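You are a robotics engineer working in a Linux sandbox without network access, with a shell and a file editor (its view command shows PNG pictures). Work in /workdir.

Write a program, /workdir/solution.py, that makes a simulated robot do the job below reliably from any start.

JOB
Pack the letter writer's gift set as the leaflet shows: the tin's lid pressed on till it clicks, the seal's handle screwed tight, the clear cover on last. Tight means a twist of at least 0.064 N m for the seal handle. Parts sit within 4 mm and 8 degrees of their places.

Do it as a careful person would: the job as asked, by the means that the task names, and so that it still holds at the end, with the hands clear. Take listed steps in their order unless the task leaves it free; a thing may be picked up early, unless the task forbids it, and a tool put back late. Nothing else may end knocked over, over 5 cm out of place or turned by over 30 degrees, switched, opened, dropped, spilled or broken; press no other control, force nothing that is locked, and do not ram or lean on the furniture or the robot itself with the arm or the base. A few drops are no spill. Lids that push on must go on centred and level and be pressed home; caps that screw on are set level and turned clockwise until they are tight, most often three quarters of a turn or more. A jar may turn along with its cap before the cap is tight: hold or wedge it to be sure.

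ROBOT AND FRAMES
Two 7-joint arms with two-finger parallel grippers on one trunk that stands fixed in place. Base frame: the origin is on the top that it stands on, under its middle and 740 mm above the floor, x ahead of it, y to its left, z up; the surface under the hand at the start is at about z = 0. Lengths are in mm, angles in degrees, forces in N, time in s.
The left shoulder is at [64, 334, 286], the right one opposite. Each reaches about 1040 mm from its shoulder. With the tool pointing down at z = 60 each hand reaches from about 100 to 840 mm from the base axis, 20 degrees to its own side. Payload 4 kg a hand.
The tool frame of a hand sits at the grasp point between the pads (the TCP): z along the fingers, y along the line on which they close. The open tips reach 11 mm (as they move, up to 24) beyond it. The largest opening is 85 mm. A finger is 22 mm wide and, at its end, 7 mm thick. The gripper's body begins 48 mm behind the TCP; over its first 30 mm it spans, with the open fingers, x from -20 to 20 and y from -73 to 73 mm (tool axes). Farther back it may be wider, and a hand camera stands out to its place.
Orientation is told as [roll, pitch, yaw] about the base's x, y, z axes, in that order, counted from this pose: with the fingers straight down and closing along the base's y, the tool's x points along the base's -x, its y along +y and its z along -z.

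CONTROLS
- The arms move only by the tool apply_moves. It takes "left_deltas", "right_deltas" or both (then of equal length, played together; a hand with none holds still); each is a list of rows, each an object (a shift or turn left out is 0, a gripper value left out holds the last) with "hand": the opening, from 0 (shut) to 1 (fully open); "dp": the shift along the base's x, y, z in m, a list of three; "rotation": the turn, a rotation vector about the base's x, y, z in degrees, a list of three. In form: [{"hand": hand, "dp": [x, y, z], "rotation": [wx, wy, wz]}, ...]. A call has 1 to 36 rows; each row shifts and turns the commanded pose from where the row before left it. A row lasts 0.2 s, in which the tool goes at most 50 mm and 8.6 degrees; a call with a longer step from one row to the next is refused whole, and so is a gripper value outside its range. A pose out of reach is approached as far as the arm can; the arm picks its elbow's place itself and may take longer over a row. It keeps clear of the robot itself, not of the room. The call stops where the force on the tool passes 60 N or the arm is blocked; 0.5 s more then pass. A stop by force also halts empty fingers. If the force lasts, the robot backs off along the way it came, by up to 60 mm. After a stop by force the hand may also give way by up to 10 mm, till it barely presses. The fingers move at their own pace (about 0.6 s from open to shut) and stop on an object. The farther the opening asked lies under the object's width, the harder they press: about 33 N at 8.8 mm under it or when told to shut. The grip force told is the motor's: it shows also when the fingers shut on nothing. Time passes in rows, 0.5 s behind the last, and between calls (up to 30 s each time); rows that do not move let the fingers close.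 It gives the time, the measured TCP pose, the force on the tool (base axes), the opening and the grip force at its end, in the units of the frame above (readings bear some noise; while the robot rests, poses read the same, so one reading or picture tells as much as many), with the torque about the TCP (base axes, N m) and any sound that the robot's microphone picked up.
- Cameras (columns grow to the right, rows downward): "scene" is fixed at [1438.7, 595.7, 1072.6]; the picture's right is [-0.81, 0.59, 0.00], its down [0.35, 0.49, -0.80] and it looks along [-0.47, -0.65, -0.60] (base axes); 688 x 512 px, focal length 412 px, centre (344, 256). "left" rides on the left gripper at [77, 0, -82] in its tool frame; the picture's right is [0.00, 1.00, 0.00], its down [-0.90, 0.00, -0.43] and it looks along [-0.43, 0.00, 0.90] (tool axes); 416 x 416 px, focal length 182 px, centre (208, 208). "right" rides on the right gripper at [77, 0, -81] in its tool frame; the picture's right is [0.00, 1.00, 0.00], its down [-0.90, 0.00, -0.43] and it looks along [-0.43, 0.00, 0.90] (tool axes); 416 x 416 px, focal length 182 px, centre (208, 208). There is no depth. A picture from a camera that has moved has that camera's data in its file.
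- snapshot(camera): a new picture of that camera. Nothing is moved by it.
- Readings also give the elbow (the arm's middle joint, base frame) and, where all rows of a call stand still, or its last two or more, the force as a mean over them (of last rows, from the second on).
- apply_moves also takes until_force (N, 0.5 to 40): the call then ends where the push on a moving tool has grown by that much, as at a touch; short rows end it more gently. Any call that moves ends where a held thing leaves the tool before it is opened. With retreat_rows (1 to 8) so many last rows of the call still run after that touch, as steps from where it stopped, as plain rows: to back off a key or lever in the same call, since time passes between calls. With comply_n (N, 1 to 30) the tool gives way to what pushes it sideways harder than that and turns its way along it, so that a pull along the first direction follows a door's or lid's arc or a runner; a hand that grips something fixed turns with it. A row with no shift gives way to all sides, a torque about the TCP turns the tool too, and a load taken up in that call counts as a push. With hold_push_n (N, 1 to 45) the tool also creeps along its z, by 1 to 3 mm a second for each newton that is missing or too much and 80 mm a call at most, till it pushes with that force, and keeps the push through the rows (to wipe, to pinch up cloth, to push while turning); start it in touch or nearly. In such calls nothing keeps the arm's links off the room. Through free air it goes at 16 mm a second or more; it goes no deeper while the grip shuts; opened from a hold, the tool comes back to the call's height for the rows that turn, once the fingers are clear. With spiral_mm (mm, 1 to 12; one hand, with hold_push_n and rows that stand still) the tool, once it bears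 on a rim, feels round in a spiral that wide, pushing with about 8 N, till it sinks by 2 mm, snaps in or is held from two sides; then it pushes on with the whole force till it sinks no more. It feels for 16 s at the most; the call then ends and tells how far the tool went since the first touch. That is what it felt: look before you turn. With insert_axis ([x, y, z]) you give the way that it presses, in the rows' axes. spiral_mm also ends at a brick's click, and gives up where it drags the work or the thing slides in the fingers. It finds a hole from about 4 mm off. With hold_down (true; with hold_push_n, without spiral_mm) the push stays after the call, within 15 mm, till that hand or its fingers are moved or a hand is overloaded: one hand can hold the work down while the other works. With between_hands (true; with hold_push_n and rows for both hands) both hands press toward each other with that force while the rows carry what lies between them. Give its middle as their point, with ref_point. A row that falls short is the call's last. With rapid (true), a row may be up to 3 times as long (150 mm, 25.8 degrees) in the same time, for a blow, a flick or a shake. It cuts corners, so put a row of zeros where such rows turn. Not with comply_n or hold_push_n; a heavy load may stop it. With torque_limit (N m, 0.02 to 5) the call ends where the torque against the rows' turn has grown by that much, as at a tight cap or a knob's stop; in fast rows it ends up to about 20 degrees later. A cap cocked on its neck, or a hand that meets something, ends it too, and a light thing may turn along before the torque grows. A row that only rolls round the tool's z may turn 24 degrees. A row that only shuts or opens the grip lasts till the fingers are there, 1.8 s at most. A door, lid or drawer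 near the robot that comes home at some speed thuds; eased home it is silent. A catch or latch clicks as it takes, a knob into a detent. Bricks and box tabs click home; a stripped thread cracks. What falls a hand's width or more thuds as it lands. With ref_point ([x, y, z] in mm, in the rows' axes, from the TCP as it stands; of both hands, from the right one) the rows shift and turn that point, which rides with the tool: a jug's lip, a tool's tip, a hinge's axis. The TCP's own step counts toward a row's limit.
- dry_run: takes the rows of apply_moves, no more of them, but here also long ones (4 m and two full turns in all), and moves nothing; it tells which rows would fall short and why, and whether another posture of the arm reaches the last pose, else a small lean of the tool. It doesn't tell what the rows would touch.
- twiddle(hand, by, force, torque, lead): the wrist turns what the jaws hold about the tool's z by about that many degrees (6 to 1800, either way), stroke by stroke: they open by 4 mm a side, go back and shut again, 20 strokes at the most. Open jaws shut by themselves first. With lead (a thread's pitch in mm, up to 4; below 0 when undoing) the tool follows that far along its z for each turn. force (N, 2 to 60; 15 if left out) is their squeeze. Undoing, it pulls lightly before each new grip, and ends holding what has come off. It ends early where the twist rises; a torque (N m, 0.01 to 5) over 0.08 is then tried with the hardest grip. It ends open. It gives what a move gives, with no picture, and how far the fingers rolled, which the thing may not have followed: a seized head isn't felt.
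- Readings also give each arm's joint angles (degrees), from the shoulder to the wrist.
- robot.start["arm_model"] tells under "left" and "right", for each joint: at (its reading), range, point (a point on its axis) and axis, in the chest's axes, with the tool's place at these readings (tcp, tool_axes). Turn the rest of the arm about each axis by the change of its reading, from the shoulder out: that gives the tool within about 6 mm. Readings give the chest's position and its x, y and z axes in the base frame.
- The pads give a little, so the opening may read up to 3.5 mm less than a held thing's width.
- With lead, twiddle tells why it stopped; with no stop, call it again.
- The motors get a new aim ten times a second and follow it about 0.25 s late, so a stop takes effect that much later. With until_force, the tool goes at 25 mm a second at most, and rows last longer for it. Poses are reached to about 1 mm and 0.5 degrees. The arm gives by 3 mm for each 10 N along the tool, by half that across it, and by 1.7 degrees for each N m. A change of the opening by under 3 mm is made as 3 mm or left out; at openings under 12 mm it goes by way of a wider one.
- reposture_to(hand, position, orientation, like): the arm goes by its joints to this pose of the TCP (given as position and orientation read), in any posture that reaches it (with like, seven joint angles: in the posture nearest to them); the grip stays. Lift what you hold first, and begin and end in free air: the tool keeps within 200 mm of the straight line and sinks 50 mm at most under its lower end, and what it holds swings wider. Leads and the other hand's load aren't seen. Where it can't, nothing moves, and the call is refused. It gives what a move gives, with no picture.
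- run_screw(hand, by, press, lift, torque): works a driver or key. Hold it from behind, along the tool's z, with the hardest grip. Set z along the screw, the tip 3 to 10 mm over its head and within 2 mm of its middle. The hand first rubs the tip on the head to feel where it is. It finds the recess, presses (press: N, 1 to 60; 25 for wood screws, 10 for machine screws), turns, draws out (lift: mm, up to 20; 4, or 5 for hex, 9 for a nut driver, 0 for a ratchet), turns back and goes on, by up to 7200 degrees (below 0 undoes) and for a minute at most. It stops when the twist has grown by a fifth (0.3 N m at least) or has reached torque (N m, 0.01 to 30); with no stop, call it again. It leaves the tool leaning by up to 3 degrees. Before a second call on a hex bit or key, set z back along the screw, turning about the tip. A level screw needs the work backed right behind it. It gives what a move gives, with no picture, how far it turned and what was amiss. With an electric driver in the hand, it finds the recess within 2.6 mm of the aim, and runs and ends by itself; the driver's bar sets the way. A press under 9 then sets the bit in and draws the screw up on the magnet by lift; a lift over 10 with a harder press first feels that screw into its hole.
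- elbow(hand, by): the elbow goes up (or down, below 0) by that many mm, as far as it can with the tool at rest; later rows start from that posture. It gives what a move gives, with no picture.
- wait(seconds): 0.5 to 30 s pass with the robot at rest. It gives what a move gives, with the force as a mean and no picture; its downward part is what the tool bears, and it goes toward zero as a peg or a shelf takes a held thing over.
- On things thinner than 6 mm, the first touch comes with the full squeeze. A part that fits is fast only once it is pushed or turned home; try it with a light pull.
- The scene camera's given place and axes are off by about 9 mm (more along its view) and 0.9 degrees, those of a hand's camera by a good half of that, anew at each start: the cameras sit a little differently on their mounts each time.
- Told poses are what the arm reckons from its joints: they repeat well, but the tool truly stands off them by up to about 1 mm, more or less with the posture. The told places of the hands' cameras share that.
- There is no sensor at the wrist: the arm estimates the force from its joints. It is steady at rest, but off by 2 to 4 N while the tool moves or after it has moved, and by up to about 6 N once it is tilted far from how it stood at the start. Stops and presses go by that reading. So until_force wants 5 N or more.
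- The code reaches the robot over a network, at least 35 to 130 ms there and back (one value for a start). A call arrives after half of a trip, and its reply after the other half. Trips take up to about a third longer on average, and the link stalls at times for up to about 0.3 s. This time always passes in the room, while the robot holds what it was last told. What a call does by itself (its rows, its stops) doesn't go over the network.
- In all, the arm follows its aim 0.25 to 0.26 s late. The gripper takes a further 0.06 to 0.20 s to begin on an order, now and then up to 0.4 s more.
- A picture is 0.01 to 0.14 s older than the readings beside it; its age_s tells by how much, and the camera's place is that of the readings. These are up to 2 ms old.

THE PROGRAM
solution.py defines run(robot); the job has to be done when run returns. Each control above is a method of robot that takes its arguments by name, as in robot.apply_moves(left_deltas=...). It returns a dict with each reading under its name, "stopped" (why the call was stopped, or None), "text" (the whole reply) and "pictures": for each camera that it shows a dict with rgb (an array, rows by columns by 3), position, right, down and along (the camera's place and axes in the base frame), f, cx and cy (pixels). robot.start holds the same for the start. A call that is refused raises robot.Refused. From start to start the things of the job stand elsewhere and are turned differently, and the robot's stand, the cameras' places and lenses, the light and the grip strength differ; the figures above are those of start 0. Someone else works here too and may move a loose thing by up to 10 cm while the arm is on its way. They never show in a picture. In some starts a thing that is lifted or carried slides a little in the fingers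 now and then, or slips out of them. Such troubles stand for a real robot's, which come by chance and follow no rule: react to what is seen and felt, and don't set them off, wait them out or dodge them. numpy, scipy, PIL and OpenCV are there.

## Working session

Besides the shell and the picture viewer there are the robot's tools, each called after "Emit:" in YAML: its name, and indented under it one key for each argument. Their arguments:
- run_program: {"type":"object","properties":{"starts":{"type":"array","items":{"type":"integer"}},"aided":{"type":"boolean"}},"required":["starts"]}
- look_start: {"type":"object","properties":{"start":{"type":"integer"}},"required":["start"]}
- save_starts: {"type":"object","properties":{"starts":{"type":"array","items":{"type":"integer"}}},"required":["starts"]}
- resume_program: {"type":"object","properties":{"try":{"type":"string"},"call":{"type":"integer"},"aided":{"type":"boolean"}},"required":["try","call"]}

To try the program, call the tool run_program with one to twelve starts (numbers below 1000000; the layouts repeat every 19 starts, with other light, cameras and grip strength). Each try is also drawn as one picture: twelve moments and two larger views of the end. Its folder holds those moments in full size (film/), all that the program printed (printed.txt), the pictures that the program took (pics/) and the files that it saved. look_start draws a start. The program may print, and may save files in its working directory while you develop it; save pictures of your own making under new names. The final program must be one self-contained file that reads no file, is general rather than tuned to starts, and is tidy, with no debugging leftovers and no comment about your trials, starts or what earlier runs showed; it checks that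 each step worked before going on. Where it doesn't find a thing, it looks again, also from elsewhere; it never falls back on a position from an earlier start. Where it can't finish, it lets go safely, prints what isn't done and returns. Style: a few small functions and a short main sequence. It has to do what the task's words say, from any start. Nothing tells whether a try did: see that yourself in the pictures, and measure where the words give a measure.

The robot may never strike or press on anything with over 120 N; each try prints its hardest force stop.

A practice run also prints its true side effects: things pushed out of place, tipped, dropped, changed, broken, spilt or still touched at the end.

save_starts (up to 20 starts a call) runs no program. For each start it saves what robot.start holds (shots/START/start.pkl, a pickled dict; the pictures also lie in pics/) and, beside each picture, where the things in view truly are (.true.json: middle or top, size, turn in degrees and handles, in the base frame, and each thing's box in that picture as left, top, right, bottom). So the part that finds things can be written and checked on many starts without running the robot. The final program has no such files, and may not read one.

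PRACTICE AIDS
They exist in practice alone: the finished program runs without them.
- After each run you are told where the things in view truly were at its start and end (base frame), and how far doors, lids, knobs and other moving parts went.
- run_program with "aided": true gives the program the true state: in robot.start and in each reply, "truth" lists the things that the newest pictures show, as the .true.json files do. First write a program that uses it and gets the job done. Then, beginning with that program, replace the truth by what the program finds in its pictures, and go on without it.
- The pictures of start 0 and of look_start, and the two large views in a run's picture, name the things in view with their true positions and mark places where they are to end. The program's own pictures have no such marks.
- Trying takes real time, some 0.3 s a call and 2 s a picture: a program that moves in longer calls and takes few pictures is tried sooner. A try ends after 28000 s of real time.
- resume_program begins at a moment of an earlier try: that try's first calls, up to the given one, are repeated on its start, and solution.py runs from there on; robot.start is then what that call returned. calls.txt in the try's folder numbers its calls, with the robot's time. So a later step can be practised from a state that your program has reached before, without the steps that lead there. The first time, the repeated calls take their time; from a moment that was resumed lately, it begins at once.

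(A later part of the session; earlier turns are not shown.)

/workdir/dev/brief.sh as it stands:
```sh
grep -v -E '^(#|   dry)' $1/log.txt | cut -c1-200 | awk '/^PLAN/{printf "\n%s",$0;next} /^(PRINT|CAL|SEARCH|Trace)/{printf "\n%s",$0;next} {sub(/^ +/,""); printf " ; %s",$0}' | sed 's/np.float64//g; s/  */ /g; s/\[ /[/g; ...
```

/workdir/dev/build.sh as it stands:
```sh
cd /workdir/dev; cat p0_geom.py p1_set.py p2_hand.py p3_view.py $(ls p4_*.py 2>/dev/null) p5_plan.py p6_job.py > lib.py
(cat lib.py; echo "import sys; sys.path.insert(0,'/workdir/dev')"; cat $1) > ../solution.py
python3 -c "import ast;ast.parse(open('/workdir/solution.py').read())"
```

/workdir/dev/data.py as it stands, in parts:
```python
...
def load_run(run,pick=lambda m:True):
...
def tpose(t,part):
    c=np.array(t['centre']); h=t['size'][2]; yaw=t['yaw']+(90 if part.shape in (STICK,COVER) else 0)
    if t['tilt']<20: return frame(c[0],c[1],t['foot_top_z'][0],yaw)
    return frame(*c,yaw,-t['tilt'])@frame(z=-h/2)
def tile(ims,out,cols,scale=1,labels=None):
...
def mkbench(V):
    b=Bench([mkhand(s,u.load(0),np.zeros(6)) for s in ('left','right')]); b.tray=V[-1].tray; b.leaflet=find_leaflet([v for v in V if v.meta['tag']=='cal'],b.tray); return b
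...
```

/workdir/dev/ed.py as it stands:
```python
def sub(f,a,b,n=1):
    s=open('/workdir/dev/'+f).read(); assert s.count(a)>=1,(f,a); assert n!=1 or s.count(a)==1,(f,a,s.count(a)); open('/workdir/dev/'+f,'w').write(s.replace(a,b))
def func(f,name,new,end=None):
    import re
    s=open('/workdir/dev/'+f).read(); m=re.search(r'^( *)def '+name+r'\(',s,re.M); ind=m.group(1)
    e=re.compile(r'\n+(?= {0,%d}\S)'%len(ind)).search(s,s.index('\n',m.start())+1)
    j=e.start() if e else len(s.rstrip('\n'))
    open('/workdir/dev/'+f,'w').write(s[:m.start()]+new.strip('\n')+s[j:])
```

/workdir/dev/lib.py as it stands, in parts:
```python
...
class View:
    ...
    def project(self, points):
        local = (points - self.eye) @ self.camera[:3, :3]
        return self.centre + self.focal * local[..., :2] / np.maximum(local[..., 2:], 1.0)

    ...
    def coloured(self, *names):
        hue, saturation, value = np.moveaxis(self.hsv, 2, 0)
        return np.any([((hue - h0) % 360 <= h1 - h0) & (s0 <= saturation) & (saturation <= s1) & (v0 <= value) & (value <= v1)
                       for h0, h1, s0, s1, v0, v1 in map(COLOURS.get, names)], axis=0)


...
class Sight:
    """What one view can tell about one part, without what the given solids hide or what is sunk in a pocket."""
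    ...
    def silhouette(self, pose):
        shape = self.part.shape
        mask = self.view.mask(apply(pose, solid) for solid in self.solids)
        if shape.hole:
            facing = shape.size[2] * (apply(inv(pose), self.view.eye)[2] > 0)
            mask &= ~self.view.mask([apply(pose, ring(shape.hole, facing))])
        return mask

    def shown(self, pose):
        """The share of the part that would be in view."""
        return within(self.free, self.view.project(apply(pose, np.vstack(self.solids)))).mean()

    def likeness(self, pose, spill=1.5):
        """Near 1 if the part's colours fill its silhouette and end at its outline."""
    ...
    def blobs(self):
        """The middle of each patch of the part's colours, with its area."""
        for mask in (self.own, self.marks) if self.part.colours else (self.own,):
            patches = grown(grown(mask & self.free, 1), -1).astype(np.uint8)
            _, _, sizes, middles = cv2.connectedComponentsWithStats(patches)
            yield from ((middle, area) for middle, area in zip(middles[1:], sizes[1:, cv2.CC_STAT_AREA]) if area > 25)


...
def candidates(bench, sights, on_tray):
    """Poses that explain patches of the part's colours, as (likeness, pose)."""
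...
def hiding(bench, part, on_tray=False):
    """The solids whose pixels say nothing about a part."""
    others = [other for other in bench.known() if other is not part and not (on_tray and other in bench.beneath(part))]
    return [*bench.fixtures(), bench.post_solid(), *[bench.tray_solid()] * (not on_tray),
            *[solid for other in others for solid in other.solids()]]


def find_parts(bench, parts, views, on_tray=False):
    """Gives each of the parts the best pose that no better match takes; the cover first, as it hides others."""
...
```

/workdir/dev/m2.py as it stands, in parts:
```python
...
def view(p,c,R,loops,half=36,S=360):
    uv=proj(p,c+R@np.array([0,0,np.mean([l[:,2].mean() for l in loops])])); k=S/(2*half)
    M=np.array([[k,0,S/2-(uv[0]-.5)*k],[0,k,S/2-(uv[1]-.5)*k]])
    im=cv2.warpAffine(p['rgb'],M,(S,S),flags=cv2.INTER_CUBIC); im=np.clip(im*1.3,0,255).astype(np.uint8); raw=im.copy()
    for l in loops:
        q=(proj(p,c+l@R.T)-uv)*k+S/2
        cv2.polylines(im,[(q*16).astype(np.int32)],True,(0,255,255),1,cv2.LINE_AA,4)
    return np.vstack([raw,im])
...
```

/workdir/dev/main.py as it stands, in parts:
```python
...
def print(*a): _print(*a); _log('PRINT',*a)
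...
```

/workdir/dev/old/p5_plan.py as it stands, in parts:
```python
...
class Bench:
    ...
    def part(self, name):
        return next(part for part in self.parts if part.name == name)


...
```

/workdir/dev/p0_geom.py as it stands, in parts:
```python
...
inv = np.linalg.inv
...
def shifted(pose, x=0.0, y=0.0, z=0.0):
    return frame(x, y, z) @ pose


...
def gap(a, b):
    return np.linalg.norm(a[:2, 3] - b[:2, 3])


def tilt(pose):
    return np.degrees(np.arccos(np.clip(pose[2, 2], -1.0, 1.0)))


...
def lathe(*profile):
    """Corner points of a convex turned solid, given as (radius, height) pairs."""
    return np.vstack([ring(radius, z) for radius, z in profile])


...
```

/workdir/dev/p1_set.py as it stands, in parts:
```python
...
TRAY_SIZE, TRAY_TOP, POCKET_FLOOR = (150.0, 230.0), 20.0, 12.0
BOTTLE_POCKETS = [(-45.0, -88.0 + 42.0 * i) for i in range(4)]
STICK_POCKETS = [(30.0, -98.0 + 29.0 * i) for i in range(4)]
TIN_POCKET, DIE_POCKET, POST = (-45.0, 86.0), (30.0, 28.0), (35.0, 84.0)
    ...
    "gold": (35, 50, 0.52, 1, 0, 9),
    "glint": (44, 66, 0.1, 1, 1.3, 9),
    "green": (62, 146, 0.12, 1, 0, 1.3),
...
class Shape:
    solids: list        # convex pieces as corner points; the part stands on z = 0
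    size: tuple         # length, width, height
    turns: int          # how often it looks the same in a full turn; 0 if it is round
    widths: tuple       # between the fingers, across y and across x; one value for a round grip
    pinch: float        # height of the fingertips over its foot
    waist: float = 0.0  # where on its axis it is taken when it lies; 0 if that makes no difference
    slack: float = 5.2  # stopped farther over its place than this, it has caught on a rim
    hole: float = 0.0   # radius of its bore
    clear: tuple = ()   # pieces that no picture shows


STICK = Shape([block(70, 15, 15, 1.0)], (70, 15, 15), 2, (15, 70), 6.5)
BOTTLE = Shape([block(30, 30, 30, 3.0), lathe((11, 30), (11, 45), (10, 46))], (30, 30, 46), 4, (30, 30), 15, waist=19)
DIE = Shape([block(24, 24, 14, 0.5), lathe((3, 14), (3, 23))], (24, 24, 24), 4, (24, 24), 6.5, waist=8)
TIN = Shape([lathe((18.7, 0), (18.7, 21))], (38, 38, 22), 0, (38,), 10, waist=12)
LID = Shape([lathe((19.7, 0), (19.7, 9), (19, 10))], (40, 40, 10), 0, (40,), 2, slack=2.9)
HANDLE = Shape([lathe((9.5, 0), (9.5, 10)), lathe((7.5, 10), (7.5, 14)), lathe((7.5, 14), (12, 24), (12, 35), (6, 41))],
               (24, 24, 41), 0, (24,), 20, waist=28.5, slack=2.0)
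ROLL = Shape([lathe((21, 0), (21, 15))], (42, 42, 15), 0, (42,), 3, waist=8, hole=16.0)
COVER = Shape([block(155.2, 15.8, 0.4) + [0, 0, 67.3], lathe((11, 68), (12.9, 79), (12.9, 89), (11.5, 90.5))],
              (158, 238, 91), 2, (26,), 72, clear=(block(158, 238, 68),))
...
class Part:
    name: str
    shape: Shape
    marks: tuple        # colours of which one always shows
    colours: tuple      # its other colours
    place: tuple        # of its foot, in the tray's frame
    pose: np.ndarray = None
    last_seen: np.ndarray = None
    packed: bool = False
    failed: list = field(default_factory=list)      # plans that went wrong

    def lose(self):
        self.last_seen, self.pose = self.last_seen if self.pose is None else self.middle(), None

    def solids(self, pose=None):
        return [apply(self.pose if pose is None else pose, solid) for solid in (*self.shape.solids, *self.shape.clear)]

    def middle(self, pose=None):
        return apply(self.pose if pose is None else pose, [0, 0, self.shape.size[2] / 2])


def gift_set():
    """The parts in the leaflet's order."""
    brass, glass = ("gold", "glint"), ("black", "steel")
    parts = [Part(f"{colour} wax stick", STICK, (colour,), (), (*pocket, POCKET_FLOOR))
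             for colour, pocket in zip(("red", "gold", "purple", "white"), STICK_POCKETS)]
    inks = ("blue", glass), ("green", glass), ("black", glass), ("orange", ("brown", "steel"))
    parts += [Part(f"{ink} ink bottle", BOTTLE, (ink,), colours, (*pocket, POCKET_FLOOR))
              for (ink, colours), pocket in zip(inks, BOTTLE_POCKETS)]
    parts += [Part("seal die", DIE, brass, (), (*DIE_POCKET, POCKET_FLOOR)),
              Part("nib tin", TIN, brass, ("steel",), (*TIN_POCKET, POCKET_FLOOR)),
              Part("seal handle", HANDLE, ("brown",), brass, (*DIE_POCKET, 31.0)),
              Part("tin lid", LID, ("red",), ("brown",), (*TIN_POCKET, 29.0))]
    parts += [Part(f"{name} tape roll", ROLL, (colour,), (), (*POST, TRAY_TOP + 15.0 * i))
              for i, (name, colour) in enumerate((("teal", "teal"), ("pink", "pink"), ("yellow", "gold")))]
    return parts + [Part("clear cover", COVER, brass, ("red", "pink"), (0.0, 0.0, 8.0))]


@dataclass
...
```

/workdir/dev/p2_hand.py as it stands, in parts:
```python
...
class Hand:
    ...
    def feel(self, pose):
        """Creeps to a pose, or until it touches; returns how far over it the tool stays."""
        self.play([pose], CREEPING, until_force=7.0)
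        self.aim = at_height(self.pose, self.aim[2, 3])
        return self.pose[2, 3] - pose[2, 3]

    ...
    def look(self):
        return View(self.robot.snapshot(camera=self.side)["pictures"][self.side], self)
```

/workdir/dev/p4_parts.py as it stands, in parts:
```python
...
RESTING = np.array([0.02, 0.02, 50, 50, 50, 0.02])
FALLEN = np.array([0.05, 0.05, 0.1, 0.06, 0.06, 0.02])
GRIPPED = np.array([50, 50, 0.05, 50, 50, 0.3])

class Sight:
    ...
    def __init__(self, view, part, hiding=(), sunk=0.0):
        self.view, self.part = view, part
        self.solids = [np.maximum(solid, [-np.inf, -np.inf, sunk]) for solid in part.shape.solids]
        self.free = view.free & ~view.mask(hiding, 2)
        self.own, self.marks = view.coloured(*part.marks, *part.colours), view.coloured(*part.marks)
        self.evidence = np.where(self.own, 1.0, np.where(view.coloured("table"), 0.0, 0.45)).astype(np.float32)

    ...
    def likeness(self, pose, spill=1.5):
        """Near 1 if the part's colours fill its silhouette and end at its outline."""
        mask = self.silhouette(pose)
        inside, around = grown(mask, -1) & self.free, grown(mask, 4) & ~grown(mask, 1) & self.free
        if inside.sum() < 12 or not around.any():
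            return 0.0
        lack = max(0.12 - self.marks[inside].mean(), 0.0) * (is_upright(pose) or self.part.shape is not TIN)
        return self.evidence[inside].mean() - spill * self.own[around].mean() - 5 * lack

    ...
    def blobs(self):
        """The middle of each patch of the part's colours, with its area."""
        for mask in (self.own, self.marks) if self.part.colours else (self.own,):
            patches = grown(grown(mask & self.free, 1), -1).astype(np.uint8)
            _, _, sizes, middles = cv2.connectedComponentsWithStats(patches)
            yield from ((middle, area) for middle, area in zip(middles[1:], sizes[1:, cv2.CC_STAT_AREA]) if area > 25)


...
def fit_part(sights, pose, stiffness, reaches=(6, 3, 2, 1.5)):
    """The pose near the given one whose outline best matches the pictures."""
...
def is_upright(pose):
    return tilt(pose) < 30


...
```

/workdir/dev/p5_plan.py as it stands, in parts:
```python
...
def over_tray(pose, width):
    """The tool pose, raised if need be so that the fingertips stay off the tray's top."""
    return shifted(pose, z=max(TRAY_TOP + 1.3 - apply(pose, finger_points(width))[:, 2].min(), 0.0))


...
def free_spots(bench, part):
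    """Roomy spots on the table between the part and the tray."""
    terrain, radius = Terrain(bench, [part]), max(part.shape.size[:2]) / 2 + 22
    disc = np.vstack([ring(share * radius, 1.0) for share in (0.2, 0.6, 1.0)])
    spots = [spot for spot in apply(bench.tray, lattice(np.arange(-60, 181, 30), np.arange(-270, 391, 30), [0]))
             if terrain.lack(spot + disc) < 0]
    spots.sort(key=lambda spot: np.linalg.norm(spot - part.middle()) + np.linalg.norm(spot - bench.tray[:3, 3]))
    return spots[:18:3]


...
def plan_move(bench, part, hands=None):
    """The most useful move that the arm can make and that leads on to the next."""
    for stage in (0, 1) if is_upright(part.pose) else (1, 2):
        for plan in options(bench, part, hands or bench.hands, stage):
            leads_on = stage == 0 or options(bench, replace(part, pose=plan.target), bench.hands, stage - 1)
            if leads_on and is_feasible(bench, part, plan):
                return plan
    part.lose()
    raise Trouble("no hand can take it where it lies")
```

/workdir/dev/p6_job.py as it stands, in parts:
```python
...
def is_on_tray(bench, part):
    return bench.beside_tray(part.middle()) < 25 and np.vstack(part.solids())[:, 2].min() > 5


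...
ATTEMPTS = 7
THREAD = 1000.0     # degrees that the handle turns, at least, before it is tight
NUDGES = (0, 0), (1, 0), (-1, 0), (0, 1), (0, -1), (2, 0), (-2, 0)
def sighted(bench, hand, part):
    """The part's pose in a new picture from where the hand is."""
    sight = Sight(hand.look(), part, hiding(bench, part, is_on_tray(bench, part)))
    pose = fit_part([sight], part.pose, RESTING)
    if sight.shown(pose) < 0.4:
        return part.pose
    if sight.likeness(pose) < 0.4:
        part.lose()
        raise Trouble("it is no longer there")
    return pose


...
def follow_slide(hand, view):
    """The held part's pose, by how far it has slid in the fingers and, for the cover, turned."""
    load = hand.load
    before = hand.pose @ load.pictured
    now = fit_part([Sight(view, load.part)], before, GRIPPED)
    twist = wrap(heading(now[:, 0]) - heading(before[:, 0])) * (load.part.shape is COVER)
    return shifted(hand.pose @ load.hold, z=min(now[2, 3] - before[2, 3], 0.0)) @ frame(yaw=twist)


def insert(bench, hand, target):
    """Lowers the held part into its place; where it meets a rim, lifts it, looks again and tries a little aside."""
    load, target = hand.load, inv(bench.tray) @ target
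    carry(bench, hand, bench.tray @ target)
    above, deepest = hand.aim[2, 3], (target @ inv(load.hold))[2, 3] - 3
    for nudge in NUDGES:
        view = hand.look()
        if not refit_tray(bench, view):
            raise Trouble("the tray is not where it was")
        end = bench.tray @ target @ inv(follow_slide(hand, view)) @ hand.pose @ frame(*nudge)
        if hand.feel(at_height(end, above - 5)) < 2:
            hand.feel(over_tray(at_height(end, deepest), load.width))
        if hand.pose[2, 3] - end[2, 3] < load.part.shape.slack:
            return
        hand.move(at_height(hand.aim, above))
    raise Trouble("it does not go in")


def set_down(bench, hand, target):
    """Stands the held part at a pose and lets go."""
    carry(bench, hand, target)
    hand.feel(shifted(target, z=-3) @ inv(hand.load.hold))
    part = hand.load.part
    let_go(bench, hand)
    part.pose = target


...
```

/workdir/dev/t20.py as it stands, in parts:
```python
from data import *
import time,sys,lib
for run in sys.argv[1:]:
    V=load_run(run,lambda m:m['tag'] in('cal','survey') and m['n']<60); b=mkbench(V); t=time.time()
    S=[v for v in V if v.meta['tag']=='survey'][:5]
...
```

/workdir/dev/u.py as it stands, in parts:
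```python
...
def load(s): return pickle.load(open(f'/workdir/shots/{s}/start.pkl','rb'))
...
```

```bash
cd /workdir/dev; cat > t21.py <<'EOF'
from data import *
import sys
ims=[];lab=[]
for run in sys.argv[2:]:
    V=load_run(run,lambda m:m['tag'] in('cal','survey') and m['n']<60); b=mkbench(V); S=[v for v in V if v.meta['tag']=='survey'][:5]
    find_parts(b,b.parts[-1:],S)
    p=[p for p in b.parts if sys.argv[1] in p.name][0]; sights=[Sight(v,p,hiding(b,p)) for v in S]
    T=tpose(S[-1].meta['truth'][p.name],p)
    F=sorted(candidates(b,sights,False),key=lambda f:-f[0]); seen=[]
    print(run,T[:3,3],'cover',b.parts[-1].pose[:3,3].round(0))
    for s in sights:
        if s.shown(T)>.6:
            c=s.view.project(p.middle(T)); print('   view',s.view.k,round(s.likeness(T),2),c.round(0),s.silhouette(T).sum(),[(m.round(0).tolist(),int(a)) for m,a in s.blobs() if np.linalg.norm(m-c)<30])
            im=cv2.getRectSubPix(s.view.rgb,(60,60),tuple(map(float,c))); ims.append(im); lab.append(f'{run[-2:]} {s.likeness(T):.2f}')
            ims.append(cv2.getRectSubPix(np.dstack([s.marks,s.own,s.evidence]).astype(np.float32)*255,(60,60),tuple(map(float,c)))); lab.append('')
    for L,pose in F:
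        if any(gap(pose,q)<5 for q in seen) or len(seen)>4: continue
        seen.append(pose); print('  ',round(L,2),p.middle(pose).round(0),round(tilt(pose)),[round(float(s.likeness(pose)),2) for s in sights if s.shown(pose)>.6])
tile(ims,'a.png',8,3,lab)
EOF
python3 t21.py yellow 010_start0 013_start11 013_start2 013_start8
```

```text
010_start0 [ 640. -367.    0.] cover [ 486. -277.   -0.]
   view 9 0.89 [330. 257.] 267 [([327.0, 253.0], 129)]
013_start11 [ 684. -135.    0.] cover [ 657. -350.   -0.]
   view 12 0.94 [126. 154.] 347 [([129.0, 151.0], 207)]
   view 13 0.85 [307. 132.] 410 [([302.0, 129.0], 211)]
   view 14 0.87 [392. 232.] 323 [([387.0, 228.0], 156)]
   -0.03 [331. 152.   8.] 0 [-0.03, 0.13, -0.24]
013_start2 [598. -97.   0.] cover [ 674. -312.   -0.]
   view 8 0.87 [108. 198.] 316 [([113.0, 193.0], 157)]
   view 9 0.89 [246. 132.] 316 [([242.0, 129.0], 159)]
   view 10 0.89 [348. 218.] 310 [([343.0, 214.0], 152)]
013_start8 [ 612. -381.    0.] cover [ 373. -353.    0.]
   view 8 0.92 [246.  11.] 566 [([242.0, 24.0], 380)]
   0.38 [649.  45.   8.] 0 [0.38]
```

```bash
cd /workdir/dev; python3 - <<'EOF'
from ed import *
sub('p4_parts.py','''            _, _, sizes, middles = cv2.connectedComponentsWithStats(patches)
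            yield from ((middle, area) for middle, area in zip(middles[1:], sizes[1:, cv2.CC_STAT_AREA]) if area > 25)''',
'''            for left, top, width, height, area in cv2.connectedComponentsWithStats(patches)[2][1:]:
                if area > 25:
                    yield np.array([left + (width - 1) / 2, top + (height - 1) / 2]), area''')
sub('p1_set.py','''    "glint":''','''    "nib": (34, 66, 0.41, 1, 0, 9),
    "glint":''')
sub('p1_set.py','Part("nib tin", TIN, brass, ("steel",),','Part("nib tin", TIN, ("nib", "glint"), ("steel",),')
EOF
sh build.sh main.py; python3 t20.py $(cat R.txt)
```

```text
009_start15 9.4 orange ink bottle WRONG [-5.  1. -0. 11.] [0.86, 0.86]; nib tin [0.68, 0.8]
009_start4 12.5 nib tin [0.75, 0.77, 0.82, 0.84]
009_start9 11.7 nib tin [0.56, 0.76, 0.82, 0.71]
010_start0 8.5 blue ink bottle WRONG [-7. 11.  0. 33.] [0.58]; nib tin [0.74, 0.85]
010_start15 7.6 nib tin [0.68, 0.81, 0.39]
010_start7 12.9 black ink bottle [0.69, 0.66, 0.64, 0.77]; nib tin [0.7, 0.73, 0.77]
013_start11 14.1 nib tin [0.78, 0.82, 0.69, 0.53]
013_start14 8.8 nib tin [0.59, 0.78, 0.77]
013_start17 8.7 gold wax stick WRONG [ -0.   5.  -0. -11.] [0.69]; nib tin [0.75, 0.9]
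013_start2 12.4 nib tin [0.79, 0.77, 0.85, 0.63]
013_start4 11.7 nib tin [0.77, 0.76, 0.88, 0.84]
013_start8 8.4 black ink bottle [0.72, 0.64, 0.73]; nib tin [0.75]; yellow tape roll MISSING [0.92] at [612.0, -381.0, 8.0]
```

```bash
cd /workdir/dev; python3 t16.py "nib tin" $(cat R.txt) 2>&1 | cut -c1-120
```

```text
009_start15 [575.0, -20.0, 11.0]
   0.74 [574. -20.  11.] 0 [np.float64(0.68), np.float64(0.8)]
   0.61 [ 544. -139.   11.] 0 [np.float64(0.61), np.float64(0.61)]
   0.54 [ 92. 554.  11.] 0 [np.float64(0.41), np.float64(0.66)]
   0.4 [590. 304.  11.] 0 [np.float64(0.32), np.float64(0.35), np.float64(0.53)]
009_start4 [323.0, 12.0, 11.0]
   0.79 [323.  13.  11.] 0 [np.float64(0.75), np.float64(0.77), np.float64(0.82), np.float64(0.84)]
   0.57 [ 764. -272.   11.] 0 [np.float64(0.64), np.float64(0.5)]
   0.39 [424. 175.  11.] 0 [np.float64(0.57), np.float64(0.31), np.float64(0.29)]
   0.37 [537.  69.  11.] 0 [np.float64(0.29), np.float64(0.34), np.float64(0.41), np.float64(0.43)]
009_start9 [478.0, 86.0, 11.0]
   0.71 [478.  86.  11.] 0 [np.float64(0.56), np.float64(0.76), np.float64(0.82), np.float64(0.71)]
   0.65 [ 605. -132.   11.] 0 [np.float64(0.62), np.float64(0.65), np.float64(0.68)]
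   0.38 [302. -44.  11.] 0 [np.float64(0.44), np.float64(0.36), np.float64(0.37), np.float64(0.37)]
   0.29 [ 791. -218.   11.] 0 [np.float64(0.04), np.float64(0.09)]
010_start0 [408.0, 197.0, 11.0]
   0.67 [409. 198.  11.] 0 [np.float64(0.74), np.float64(0.84), np.float64(0.66), np.float64(0.43), np.float64(0.68)]
   0.62 [551. 237.  11.] 0 [np.float64(0.67), np.float64(0.62), np.float64(0.58), np.float64(0.63)]
   0.45 [ 81. 552.  11.] 0 [np.float64(0.46), np.float64(0.42), np.float64(0.47)]
   0.44 [295. 303.  11.] 0 [np.float64(0.43), np.float64(0.35), np.float64(0.37), np.float64(0.32)]
010_start15 [575.0, -20.0, 11.0]
   0.63 [574. -19.  11.] 0 [np.float64(0.68), np.float64(0.81), np.float64(0.39)]
   0.6 [ 545. -135.   11.] 0 [np.float64(0.6), np.float64(0.61), np.float64(0.6)]
   0.45 [ 90. 553.  11.] 0 [np.float64(0.37), np.float64(0.52)]
   0.28 [594. 130.  11.] 0 [np.float64(0.29), np.float64(0.28)]
010_start7 [164.0, 99.0, 11.0]
   0.73 [164.  99.  11.] 0 [np.float64(0.7), np.float64(0.73), np.float64(0.77)]
   0.53 [469.  18.  11.] 0 [np.float64(0.41), np.float64(0.6), np.float64(0.57), np.float64(0.39), np.float64(0.68)]
   0.32 [675. -80.  11.] 0 [np.float64(0.17), np.float64(0.37), np.float64(0.41)]
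   0.21 [245. 137.  11.] 0 [np.float64(0.16), np.float64(0.26), np.float64(0.2)]
013_start11 [453.0, 48.0, 11.0]
   0.67 [453.  48.  11.] 0 [np.float64(0.47), np.float64(0.77), np.float64(0.83), np.float64(0.7), np.float64(0.53), np.
   0.6 [540.  25.  11.] 0 [np.float64(0.64), np.float64(0.62), np.float64(0.61), np.float64(0.66), np.float64(0.65), np.
   0.25 [351. 156.  11.] 0 [np.float64(0.38), np.float64(0.29), np.float64(0.27), np.float64(0.22), np.float64(0.28), np
   0.24 [ 683. -133.   11.] 0 [np.float64(-0.03), np.float64(0.21), np.float64(0.59), np.float64(-0.34), np.float64(0.41
013_start14 [373.0, 491.0, 11.0]
   0.7 [373. 490.  11.] 0 [np.float64(0.59), np.float64(0.78), np.float64(0.76), np.float64(0.58), np.float64(0.8)]
   0.63 [535.  45.  11.] 0 [np.float64(0.69), np.float64(0.6), np.float64(0.63), np.float64(0.63), np.float64(0.59), np.
   0.46 [300. 286.  11.] 0 [np.float64(0.63), np.float64(0.41), np.float64(0.44), np.float64(0.4), np.float64(0.44)]
   0.42 [ 402. -185.   11.] 0 [np.float64(0.36), np.float64(0.44), np.float64(0.44), np.float64(0.46)]
013_start17 [554.0, 213.0, 11.0]
   0.82 [555. 213.  11.] 0 [np.float64(0.75), np.float64(0.9)]
   0.61 [ 564. -295.   11.] 0 [np.float64(0.61)]
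   0.44 [601. 116.  11.] 0 [np.float64(0.38)]
   0.41 [ 680. -378.   11.] 0 [np.float64(0.41)]
013_start2 [375.0, 81.0, 11.0]
   0.7 [375.  82.  11.] 0 [np.float64(0.79), np.float64(0.76), np.float64(0.86), np.float64(0.64), np.float64(0.33), np.
   0.63 [316. -30.  11.] 0 [np.float64(0.61), np.float64(0.61), np.float64(0.7), np.float64(0.6), np.float64(0.58), np.f
   0.28 [607.  -8.  11.] 0 [np.float64(0.41), np.float64(0.36), np.float64(0.26), np.float64(-0.04), np.float64(0.36), n
   0.25 [599. -97.  11.] 0 [np.float64(0.34), np.float64(-0.05), np.float64(0.45), np.float64(0.22), np.float64(0.09), n
013_start4 [323.0, 12.0, 11.0]
   0.81 [323.  14.  11.] 0 [np.float64(0.77), np.float64(0.76), np.float64(0.88), np.float64(0.84)]
   0.58 [ 764. -271.   11.] 0 [np.float64(0.63), np.float64(0.52)]
   0.39 [537.  72.  11.] 0 [np.float64(0.33), np.float64(0.36), np.float64(0.41), np.float64(0.44)]
   0.26 [421. 186.  11.] 0 [np.float64(0.27), np.float64(0.24)]
013_start8 [636.0, 34.0, 11.0]
   0.66 [635.  34.  11.] 0 [np.float64(0.75), np.float64(0.84), np.float64(0.4)]
   0.58 [495. 181.  11.] 0 [np.float64(0.62), np.float64(0.55), np.float64(0.59), np.float64(0.56), np.float64(0.55)]
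   0.55 [104. 553.  11.] 0 [np.float64(0.57), np.float64(0.5), np.float64(0.56)]
   0.46 [ 79. 556.  11.] 0 [np.float64(0.45), np.float64(0.41), np.float64(0.5)]
```

```bash
cd /workdir/dev; python3 t16.py "nib tin" 009_start15 013_start8 013_start14 010_start0 >/dev/null 2>&1
```

```text
(no output)
```

View /workdir/pics/a.png

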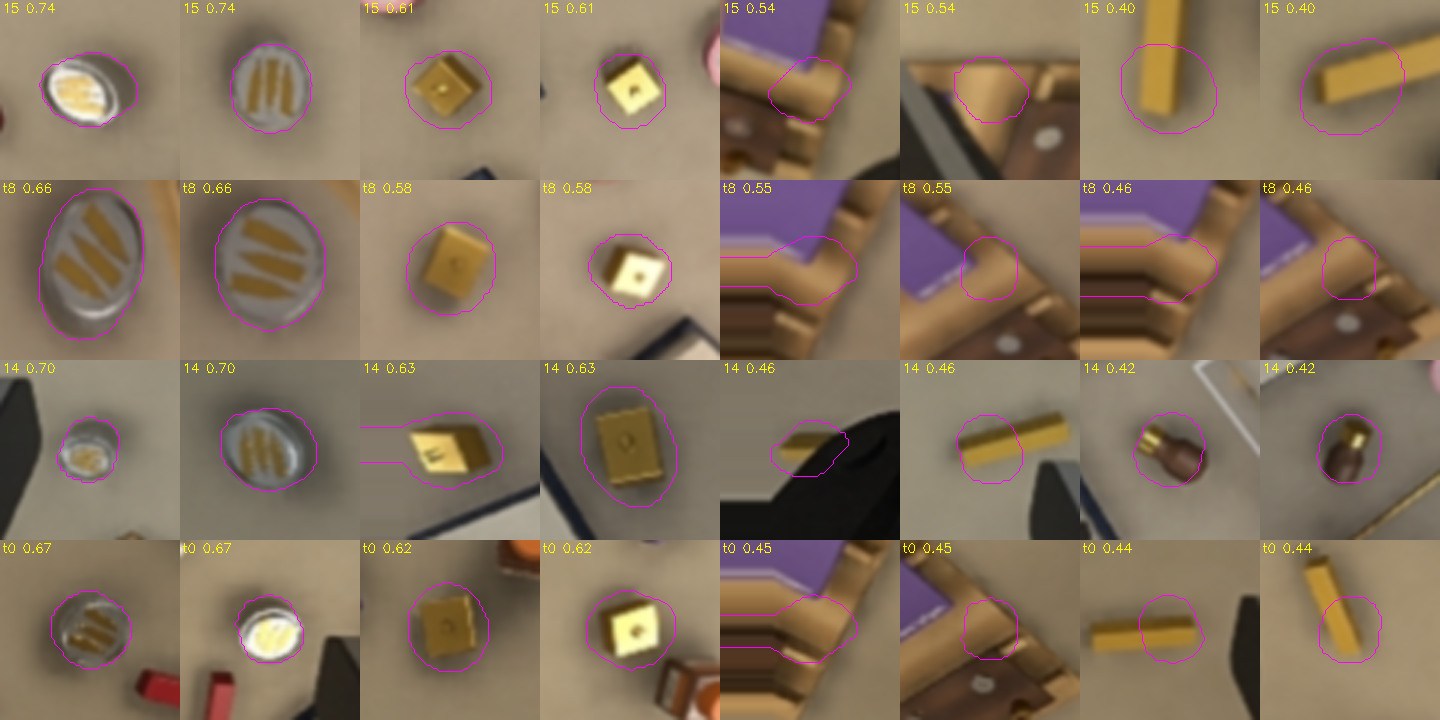

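```bash
cd /workdir/dev; python3 - <<'EOF'
from ed import *
sub('p1_set.py','''    marks: tuple        # colours of which one always shows
''','''    marks: list         # groups of colours; one of each group always shows
''')
sub('p1_set.py','TIN = Shape([lathe((18.7, 0), (18.7, 21))], (38, 38, 22), 0, (38,), 10, waist=12)','TIN = Shape([lathe((18.7, 0), (18.7, 21))], (38, 38, 22), 0, (38,), 10)')
sub('p1_set.py','    slack: float = 5.2  # stopped farther over its place than this, it has caught on a rim\n','')
sub('p1_set.py',', 2, slack=2.9)',', 2)')
sub('p1_set.py',', waist=28.5, slack=2.0)',', waist=28.5)')
func('p1_set.py','gift_set','''
def gift_set():
    """The parts in the leaflet's order."""
    brass, glass = ("gold", "glint"), ("black", "steel")
    parts = [Part(f"{colour} wax stick", STICK, [(colour,)], (), (*pocket, POCKET_FLOOR))
             for colour, pocket in zip(("red", "gold", "purple", "white"), STICK_POCKETS)]
    inks = ("blue", glass), ("green", glass), ("black", glass), ("orange", ("brown", "steel"))
    parts += [Part(f"{ink} ink bottle", BOTTLE, [(ink,)], colours, (*pocket, POCKET_FLOOR))
              for (ink, colours), pocket in zip(inks, BOTTLE_POCKETS)]
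    parts += [Part("seal die", DIE, [brass], (), (*DIE_POCKET, POCKET_FLOOR)),
              Part("nib tin", TIN, [("nib", "glint"), ("steel",)], (), (*TIN_POCKET, POCKET_FLOOR)),
              Part("seal handle", HANDLE, [("brown",)], brass, (*DIE_POCKET, 31.0)),
              Part("tin lid", LID, [("red",)], ("brown",), (*TIN_POCKET, 29.0))]
    parts += [Part(f"{name} tape roll", ROLL, [(colour,)], (), (*POST, TRAY_TOP + 15.0 * i))
              for i, (name, colour) in enumerate((("teal", "teal"), ("pink", "pink"), ("yellow", "gold")))]
    return parts + [Part("clear cover", COVER, [brass], ("red", "pink"), (0.0, 0.0, 8.0))]
''')
sub('p4_parts.py','''        self.own, self.marks = view.coloured(*part.marks, *part.colours), view.coloured(*part.marks)
''','''        self.marks = [view.coloured(*group) for group in part.marks]
        self.own = view.coloured(*part.colours, *itertools.chain(*part.marks))
''')
sub('p4_parts.py','''        lack = max(0.12 - self.marks[inside].mean(), 0.0) * (is_upright(pose) or self.part.shape is not TIN)
''','''        lack = sum(max(0.12 - mark[inside].mean(), 0.0) for mark in self.marks)
''')
sub('p4_parts.py','''        for mask in (self.own, self.marks) if self.part.colours else (self.own,):''','''        for mask in (self.own,) if np.array_equal(self.own, self.marks[0]) else (self.own, self.marks[0]):''')
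# one criterion for seating
sub('p6_job.py','''        if hand.pose[2, 3] - end[2, 3] < load.part.shape.slack:''','''        if hand.pose[2, 3] - over_tray(end, load.width)[2, 3] < SEATED:''')
sub('p6_job.py','''THREAD = 1000.0 ''','''SEATED = 2.4        # stopped farther over its place than this, a part has caught on a rim
THREAD = 1000.0 ''')
sub('p6_job.py','hand.feel(shifted(target, z=-3) @ inv(hand.load.hold))','hand.feel(shifted(target, z=-4) @ inv(hand.load.hold))')
sub('p5_plan.py','''    for stage in (0, 1) if is_upright(part.pose) else (1, 2):''','''    for stage in (0, 1) if is_upright(part.pose) and not is_on_tray(bench, part) else (1, 2):''')
sub('p5_plan.py','np.arange(-270, 391, 30)','np.arange(-360, 421, 30)')
sub('p6_job.py','''    sight = Sight(hand.look(), part, hiding(bench, part, is_on_tray(bench, part)))
    pose = fit_part([sight], part.pose, RESTING)
''','''    on_tray = is_on_tray(bench, part)
    sight = Sight(hand.look(), part, hiding(bench, part, on_tray))
    pose = fit_part([sight], part.pose, PLUMB if on_tray else RESTING)
''')
sub('p6_job.py','before, GRIPPED)','before, PLUMB)')
sub('p4_parts.py','GRIPPED = ','PLUMB = ')
EOF
sh build.sh main.py; python3 t20.py $(cat R.txt); python3 t16.py "nib tin" $(cat R.txt) 2>&1 | cut -c1-30 | paste -sd' ' | sed 's/ 0[01][0-9]_/\n&/g'; grep -h -B3 -E "felt \[.* (1\.[5-9]|2\.[0-9])\]" ../runs/013*/log.txt | grep -c . 
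```

```text
009_start15 9.1 orange ink bottle WRONG [-5.  1. -0. 11.] [0.86, 0.86]; nib tin [0.68, 0.8]
009_start4 12.3 nib tin [0.75, 0.77, 0.82, 0.84]
009_start9 10.7 nib tin [0.56, 0.76, 0.82, 0.71]
010_start0 8.0 blue ink bottle WRONG [-7. 11.  0. 33.] [0.58]; nib tin [0.74, 0.85]
010_start15 7.2 nib tin [0.68, 0.81, 0.39]
010_start7 12.4 black ink bottle [0.69, 0.66, 0.64, 0.77]; nib tin [0.7, 0.73, 0.77]
013_start11 13.5 nib tin [0.78, 0.82, 0.69, 0.53]
013_start14 8.2 nib tin [0.59, 0.78, 0.77]
013_start17 8.4 gold wax stick WRONG [ -0.   5.  -0. -11.] [0.69]; nib tin [0.75, 0.9]
013_start2 12.2 nib tin [0.79, 0.77, 0.85, 0.63]
013_start4 11.5 nib tin [0.77, 0.76, 0.88, 0.84]
013_start8 8.3 black ink bottle [0.72, 0.64, 0.73]; nib tin [0.75]; yellow tape roll MISSING [0.92] at [612.0, -381.0, 8.0]
009_start15 [575.0, -20.0, 11.    0.74 [574. -20.  11.] 0 [np
 009_start4 [323.0, 12.0, 11.0]    0.79 [323.  13.  11.] 0 [np
 009_start9 [478.0, 86.0, 11.0]    0.71 [478.  86.  11.] 0 [np
 010_start0 [408.0, 197.0, 11.0    0.67 [409. 198.  11.] 0 [np
 010_start15 [575.0, -20.0, 11.    0.63 [574. -19.  11.] 0 [np    -0.17 [437. 402.  11.] 0 [n
 010_start7 [164.0, 99.0, 11.0]    0.73 [164.  99.  11.] 0 [np
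 013_start11 [453.0, 48.0, 11.0    0.67 [453.  48.  11.] 0 [np    0.0 [539.  27.  11.] 0 [np.
 013_start14 [373.0, 491.0, 11.    0.7 [373. 490.  11.] 0 [np.
 013_start17 [554.0, 213.0, 11.    0.82 [555. 213.  11.] 0 [np
 013_start2 [375.0, 81.0, 11.0]    0.7 [375.  82.  11.] 0 [np.
 013_start4 [323.0, 12.0, 11.0]    0.81 [323.  14.  11.] 0 [np
 013_start8 [636.0, 34.0, 11.0]    0.66 [635.  34.  11.] 0 [np    0.12 [495. 179.  11.] 0 [np
164
```

```bash
cd /workdir/dev; for r in ../runs/010* ../runs/013*; do sh brief.sh $r | grep -E "^PLAN.*(stick|die).*hold" | grep -E "slide.*felt.*felt \[[^]]* (1\.[0-9]|[2-9]\.[0-9])\]" | sed "s|^|$r |" | sed 's/tray \[[^;]*;//g' | cut -c1-900; done
```

```text
../runs/013_start11 PLAN red wax stick right w 15 direct True [148. -0. 0.] [445.5 138.3 31.1] ; like 0.99 shown 1.0 ; sighted ([0.1,0.6,-0.5,-0.4],0) ; felt [-0.7 0.1 -0.1] ; like 0.97 shown 0.75 ; sighted ([-1.2,0.5,-0.5,1.6],0) ; hold [0.1 0. 31.2] pictured [-0.6 -0.2 31.2] ;  slide 2.4 ([-0.9,-0.7,-2.3,0.0],0) ; felt [-0.2 -1.4 -1.1] ; felt [0.5 0.2 4.2] ;  like 0.99 shown 1.0 ; SITS red wax stick True ([-0.0,0.4,-0.5,1.1],0)
../runs/013_start11 PLAN seal die left w 24 direct True [113. -0. 0.] [540.4 26.3 30.7] ; like 0.99 shown 1.0 ; sighted ([-0.0,2.1,-0.0,-0.3],0) ; felt [-0.4 0.5 -0.3] ; like 0.99 shown 0.6 ; sighted ([0.0,2.4,0.0,0.7],0) ; hold [0.5 -0. 30.6] pictured [0.2 -0.1 30.6] ;                            slide 0.0 ([0.8,1.3,0.1,-0.4],0) ; felt [-0.1 -0.3 -0.4] ; felt [-0.2 0.3 5. ] ;     slide 0.3 ([0.8,1.6,-0.2,0.5],0) ; felt [-0.5 -0.4 -0.1] ; felt [0.8 -0.9 4.7] ;                            slide 0.1 ([0.5,0.7,-0.2,0.5],0) ; felt [0.3 0.8 0.7] ; felt [-0.3 -0. -0. ] ;  like 0.99 shown 1.0 ; SITS seal die True ([1.8,1.1,-0.0,0.5],0)
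../runs/013_start2 PLAN white wax stick right w 15 direct True [178. -0. 0.] [454.2 129. 31.1] ; like 0.97 shown 1.0 ; sighted ([-0.0,0.9,-0.5,0.0],0) ; felt [0. -0.1 -0.5] ; like 0.8 shown 0.8 ; sighted ([-0.2,0.5,-0.5,0.7],0) ; hold [-0. 0. 30.4] pictured [-0.4 -0.7 30.4] ;  slide 1.0 ([0.1,-0.0,-1.3,-0.0],1) ; felt [-0.2 -0.6 -0.7] ; felt [0.3 0.7 3.4] ;  slide 1.1 ([-0.4,0.1,-1.2,-0.1],1) ; felt [-0.1 -0.4 -0.2] ; felt [-0.3 -0.2 3.1] ;  slide 1.3 ([-0.2,0.1,-1.2,0.0],0) ; felt [0.4 0.4 0.4] ; felt [0.3 -0.2 0.1] ;  like 0.96 shown 1.0 ; SITS white wax stick True ([0.4,0.8,-0.5,-0.1],0)
```

```bash
cd /workdir/dev; sed -i 's/^SEATED = 2.4 /SEATED = 2.0 /' p6_job.py; sh build.sh main.py; python3 t14.py 2>&1 | tail -22
```

```text
(no output)
```

```bash
cd /workdir/dev; cat t14.py
```

```text
from data import *
import time,pickle,sys,lib,copy
T=pickle.load(open('trays.pkl','rb'))
class R:
    class Refused(Exception): pass
    def __init__(s,st):
        s.start=st; s.rep={k:v for k,v in st.items() if k not in('pictures','arm_model')}; s.rep['text']=''; s.rows=0; s.calls=0; s.hands={}
    def dry_run(s,**kw):
        (k,rows),=kw.items(); assert len(rows)<=36,len(rows)
        return {'text':'every row is in reach'}
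    def apply_moves(s,**kw):
        k=[k for k in kw if 'deltas' in k][0]; side=k.split('_')[0]; h=s.hands[side]; P=h.pose.copy(); assert 1<=len(kw[k])<=36
        q=h.last_joint; 
        for r in kw[k]:
            assert np.linalg.norm(r['dp'])<=0.05 and np.linalg.norm(r['rotation'])<=8.6,r
            P[:3,3]+=np.array(r['dp'])*1000; P[:3,:3]=Rotation.from_rotvec(r['rotation'],degrees=True).as_matrix()@P[:3,:3]
            q=q+wrap(h.polar(P)[3]-q); assert abs(q)<172,q
        s.rows+=len(kw[k]); s.calls+=1
        y,p,r_=tool_angles(P); s.rep[side+'_position']=P[:3,3].tolist(); s.rep[side+'_orientation']=[r_,p,y]; s.rep[side+'_joint angles']=[0]*6+[q*h.spin]
        s.rep[side+'_opening']=max(kw[k][-1]['hand']*85,getattr(s,'w',0))
        return dict(s.rep)
Hand.look=lambda s:None
for s in map(int,sys.argv[1:]):
    st=u.load(s); r=R(st); b=Bench([Hand(r,k) for k in ('left','right')]); r.hands={h.side:h for h in b.hands}; t=time.time()
    h=b.hands[1]; v=View(st['pictures']['right'],h); b.tray=frame(T[s][0],T[s][1],0,T[s][3]); h.table_colour=table_colour([v],b.tray); b.leaflet=find_leaflet([v],b.tray)
    out=[]
    for hand in b.hands:
        outward = heading(b.tray[:3, 3] - hand.shoulder) + 180.0
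        yaws = outward + np.sign(hand.last_joint) * np.array([100, 35, -30, -95])
        spots = apply(b.tray, np.multiply(CALIBRATION, [1, -np.sign(hand.shoulder[1]), 1]))
        out.append([(round(hand.pose[2,3]),round(hand.last_joint)) for _ in looks(b,spots,[hand],yaws)])
    out.append(len(list(looks(b,apply(b.tray,OVERVIEW))))); out.append(r.rows)
    print(s,*out,round(time.time()-t,1))
    tr={k.replace('small ',''):v for k,v in u.truth(s).items()}
    for p in b.parts:
        if p.name in tr: p.pose=tpose(tr[p.name],p)
        else: print('  no truth',p.name)
    for p in b.parts:
        if p.pose is None: continue
        for att in range(4):
            t=time.time(); r0=r.rows
            try:
                plan=plan_move(b,p); t1=time.time()-t
                e=p.middle(); look_at(b,e,150 if p.shape is COVER else 75+e[2],[plan.hand],tool_angles(plan.grasp)[0]); zl=plan.hand.pose[2,3]-e[2]
                plan=plan_move(b,p,[plan.hand]); hand=plan.hand
                hand.jaws=plan.width+10; tips = apply(plan.grasp, finger_points(plan.width))[:, 2].min()
                travel(b, hand, shifted(plan.grasp, z=np.vstack(p.solids())[:, 2].max() + 8 - tips)); hand.feel(plan.grasp); r.w=plan.width; hand.grip(plan.width-9)
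                cr=Terrain(b,[p]).cramp(hand,plan.grasp,plan.width+10); q0=hand.last_joint
                hold=inv(plan.grasp)@p.pose; hand.load=Load(p,plan.width,hold,hold); carry(b,hand,plan.target); end=plan.target@inv(hold); end=over_tray(end,plan.width) if plan.direct else end; hand.feel(end); r.w=0
                cr2=Terrain(b,[p,*b.beneath(p)]).cramp(hand,end,plan.width+6)
                let_go(b,hand); p.pose=plan.target; p.packed=plan.direct
                if not plan.direct and p.shape is not HANDLE or cr>1 or cr2>5.1 or abs(tool_angles(plan.grasp)[1])>1 and plan.direct or zl>120 and p.shape is not COVER or plan.width==70 or p.shape is HANDLE and not plan.direct:
                    print(f'   {p.name[:12]:12} {hand.side[0]} w={plan.width} direct={plan.direct} lean={tool_angles(plan.grasp)[1]:.0f}/{tool_angles(end)[1]:.0f} q={q0:.0f}/{hand.last_joint:.0f} cramp={cr}/{cr2} zl={zl:.0f} rows={r.rows-r0} t={t1:.1f}/{time.time()-t:.1f}')
                if plan.direct: break
            except Trouble as e:
                import traceback; traceback.print_exc(limit=2); print('   FAIL',p.name,e,p.pose[:3,3].round(0)); print(plan.hand.side,tool_angles(plan.grasp),plan.grasp[:3,3],np.linalg.norm(plan.hand.wrist(plan.grasp)),plan.hand.polar(plan.hand.aim),plan.hand.polar(plan.grasp)); p.pose=b.place(p); p.packed=True; break
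    print('   total rows',r.rows,'calls',r.calls)
```

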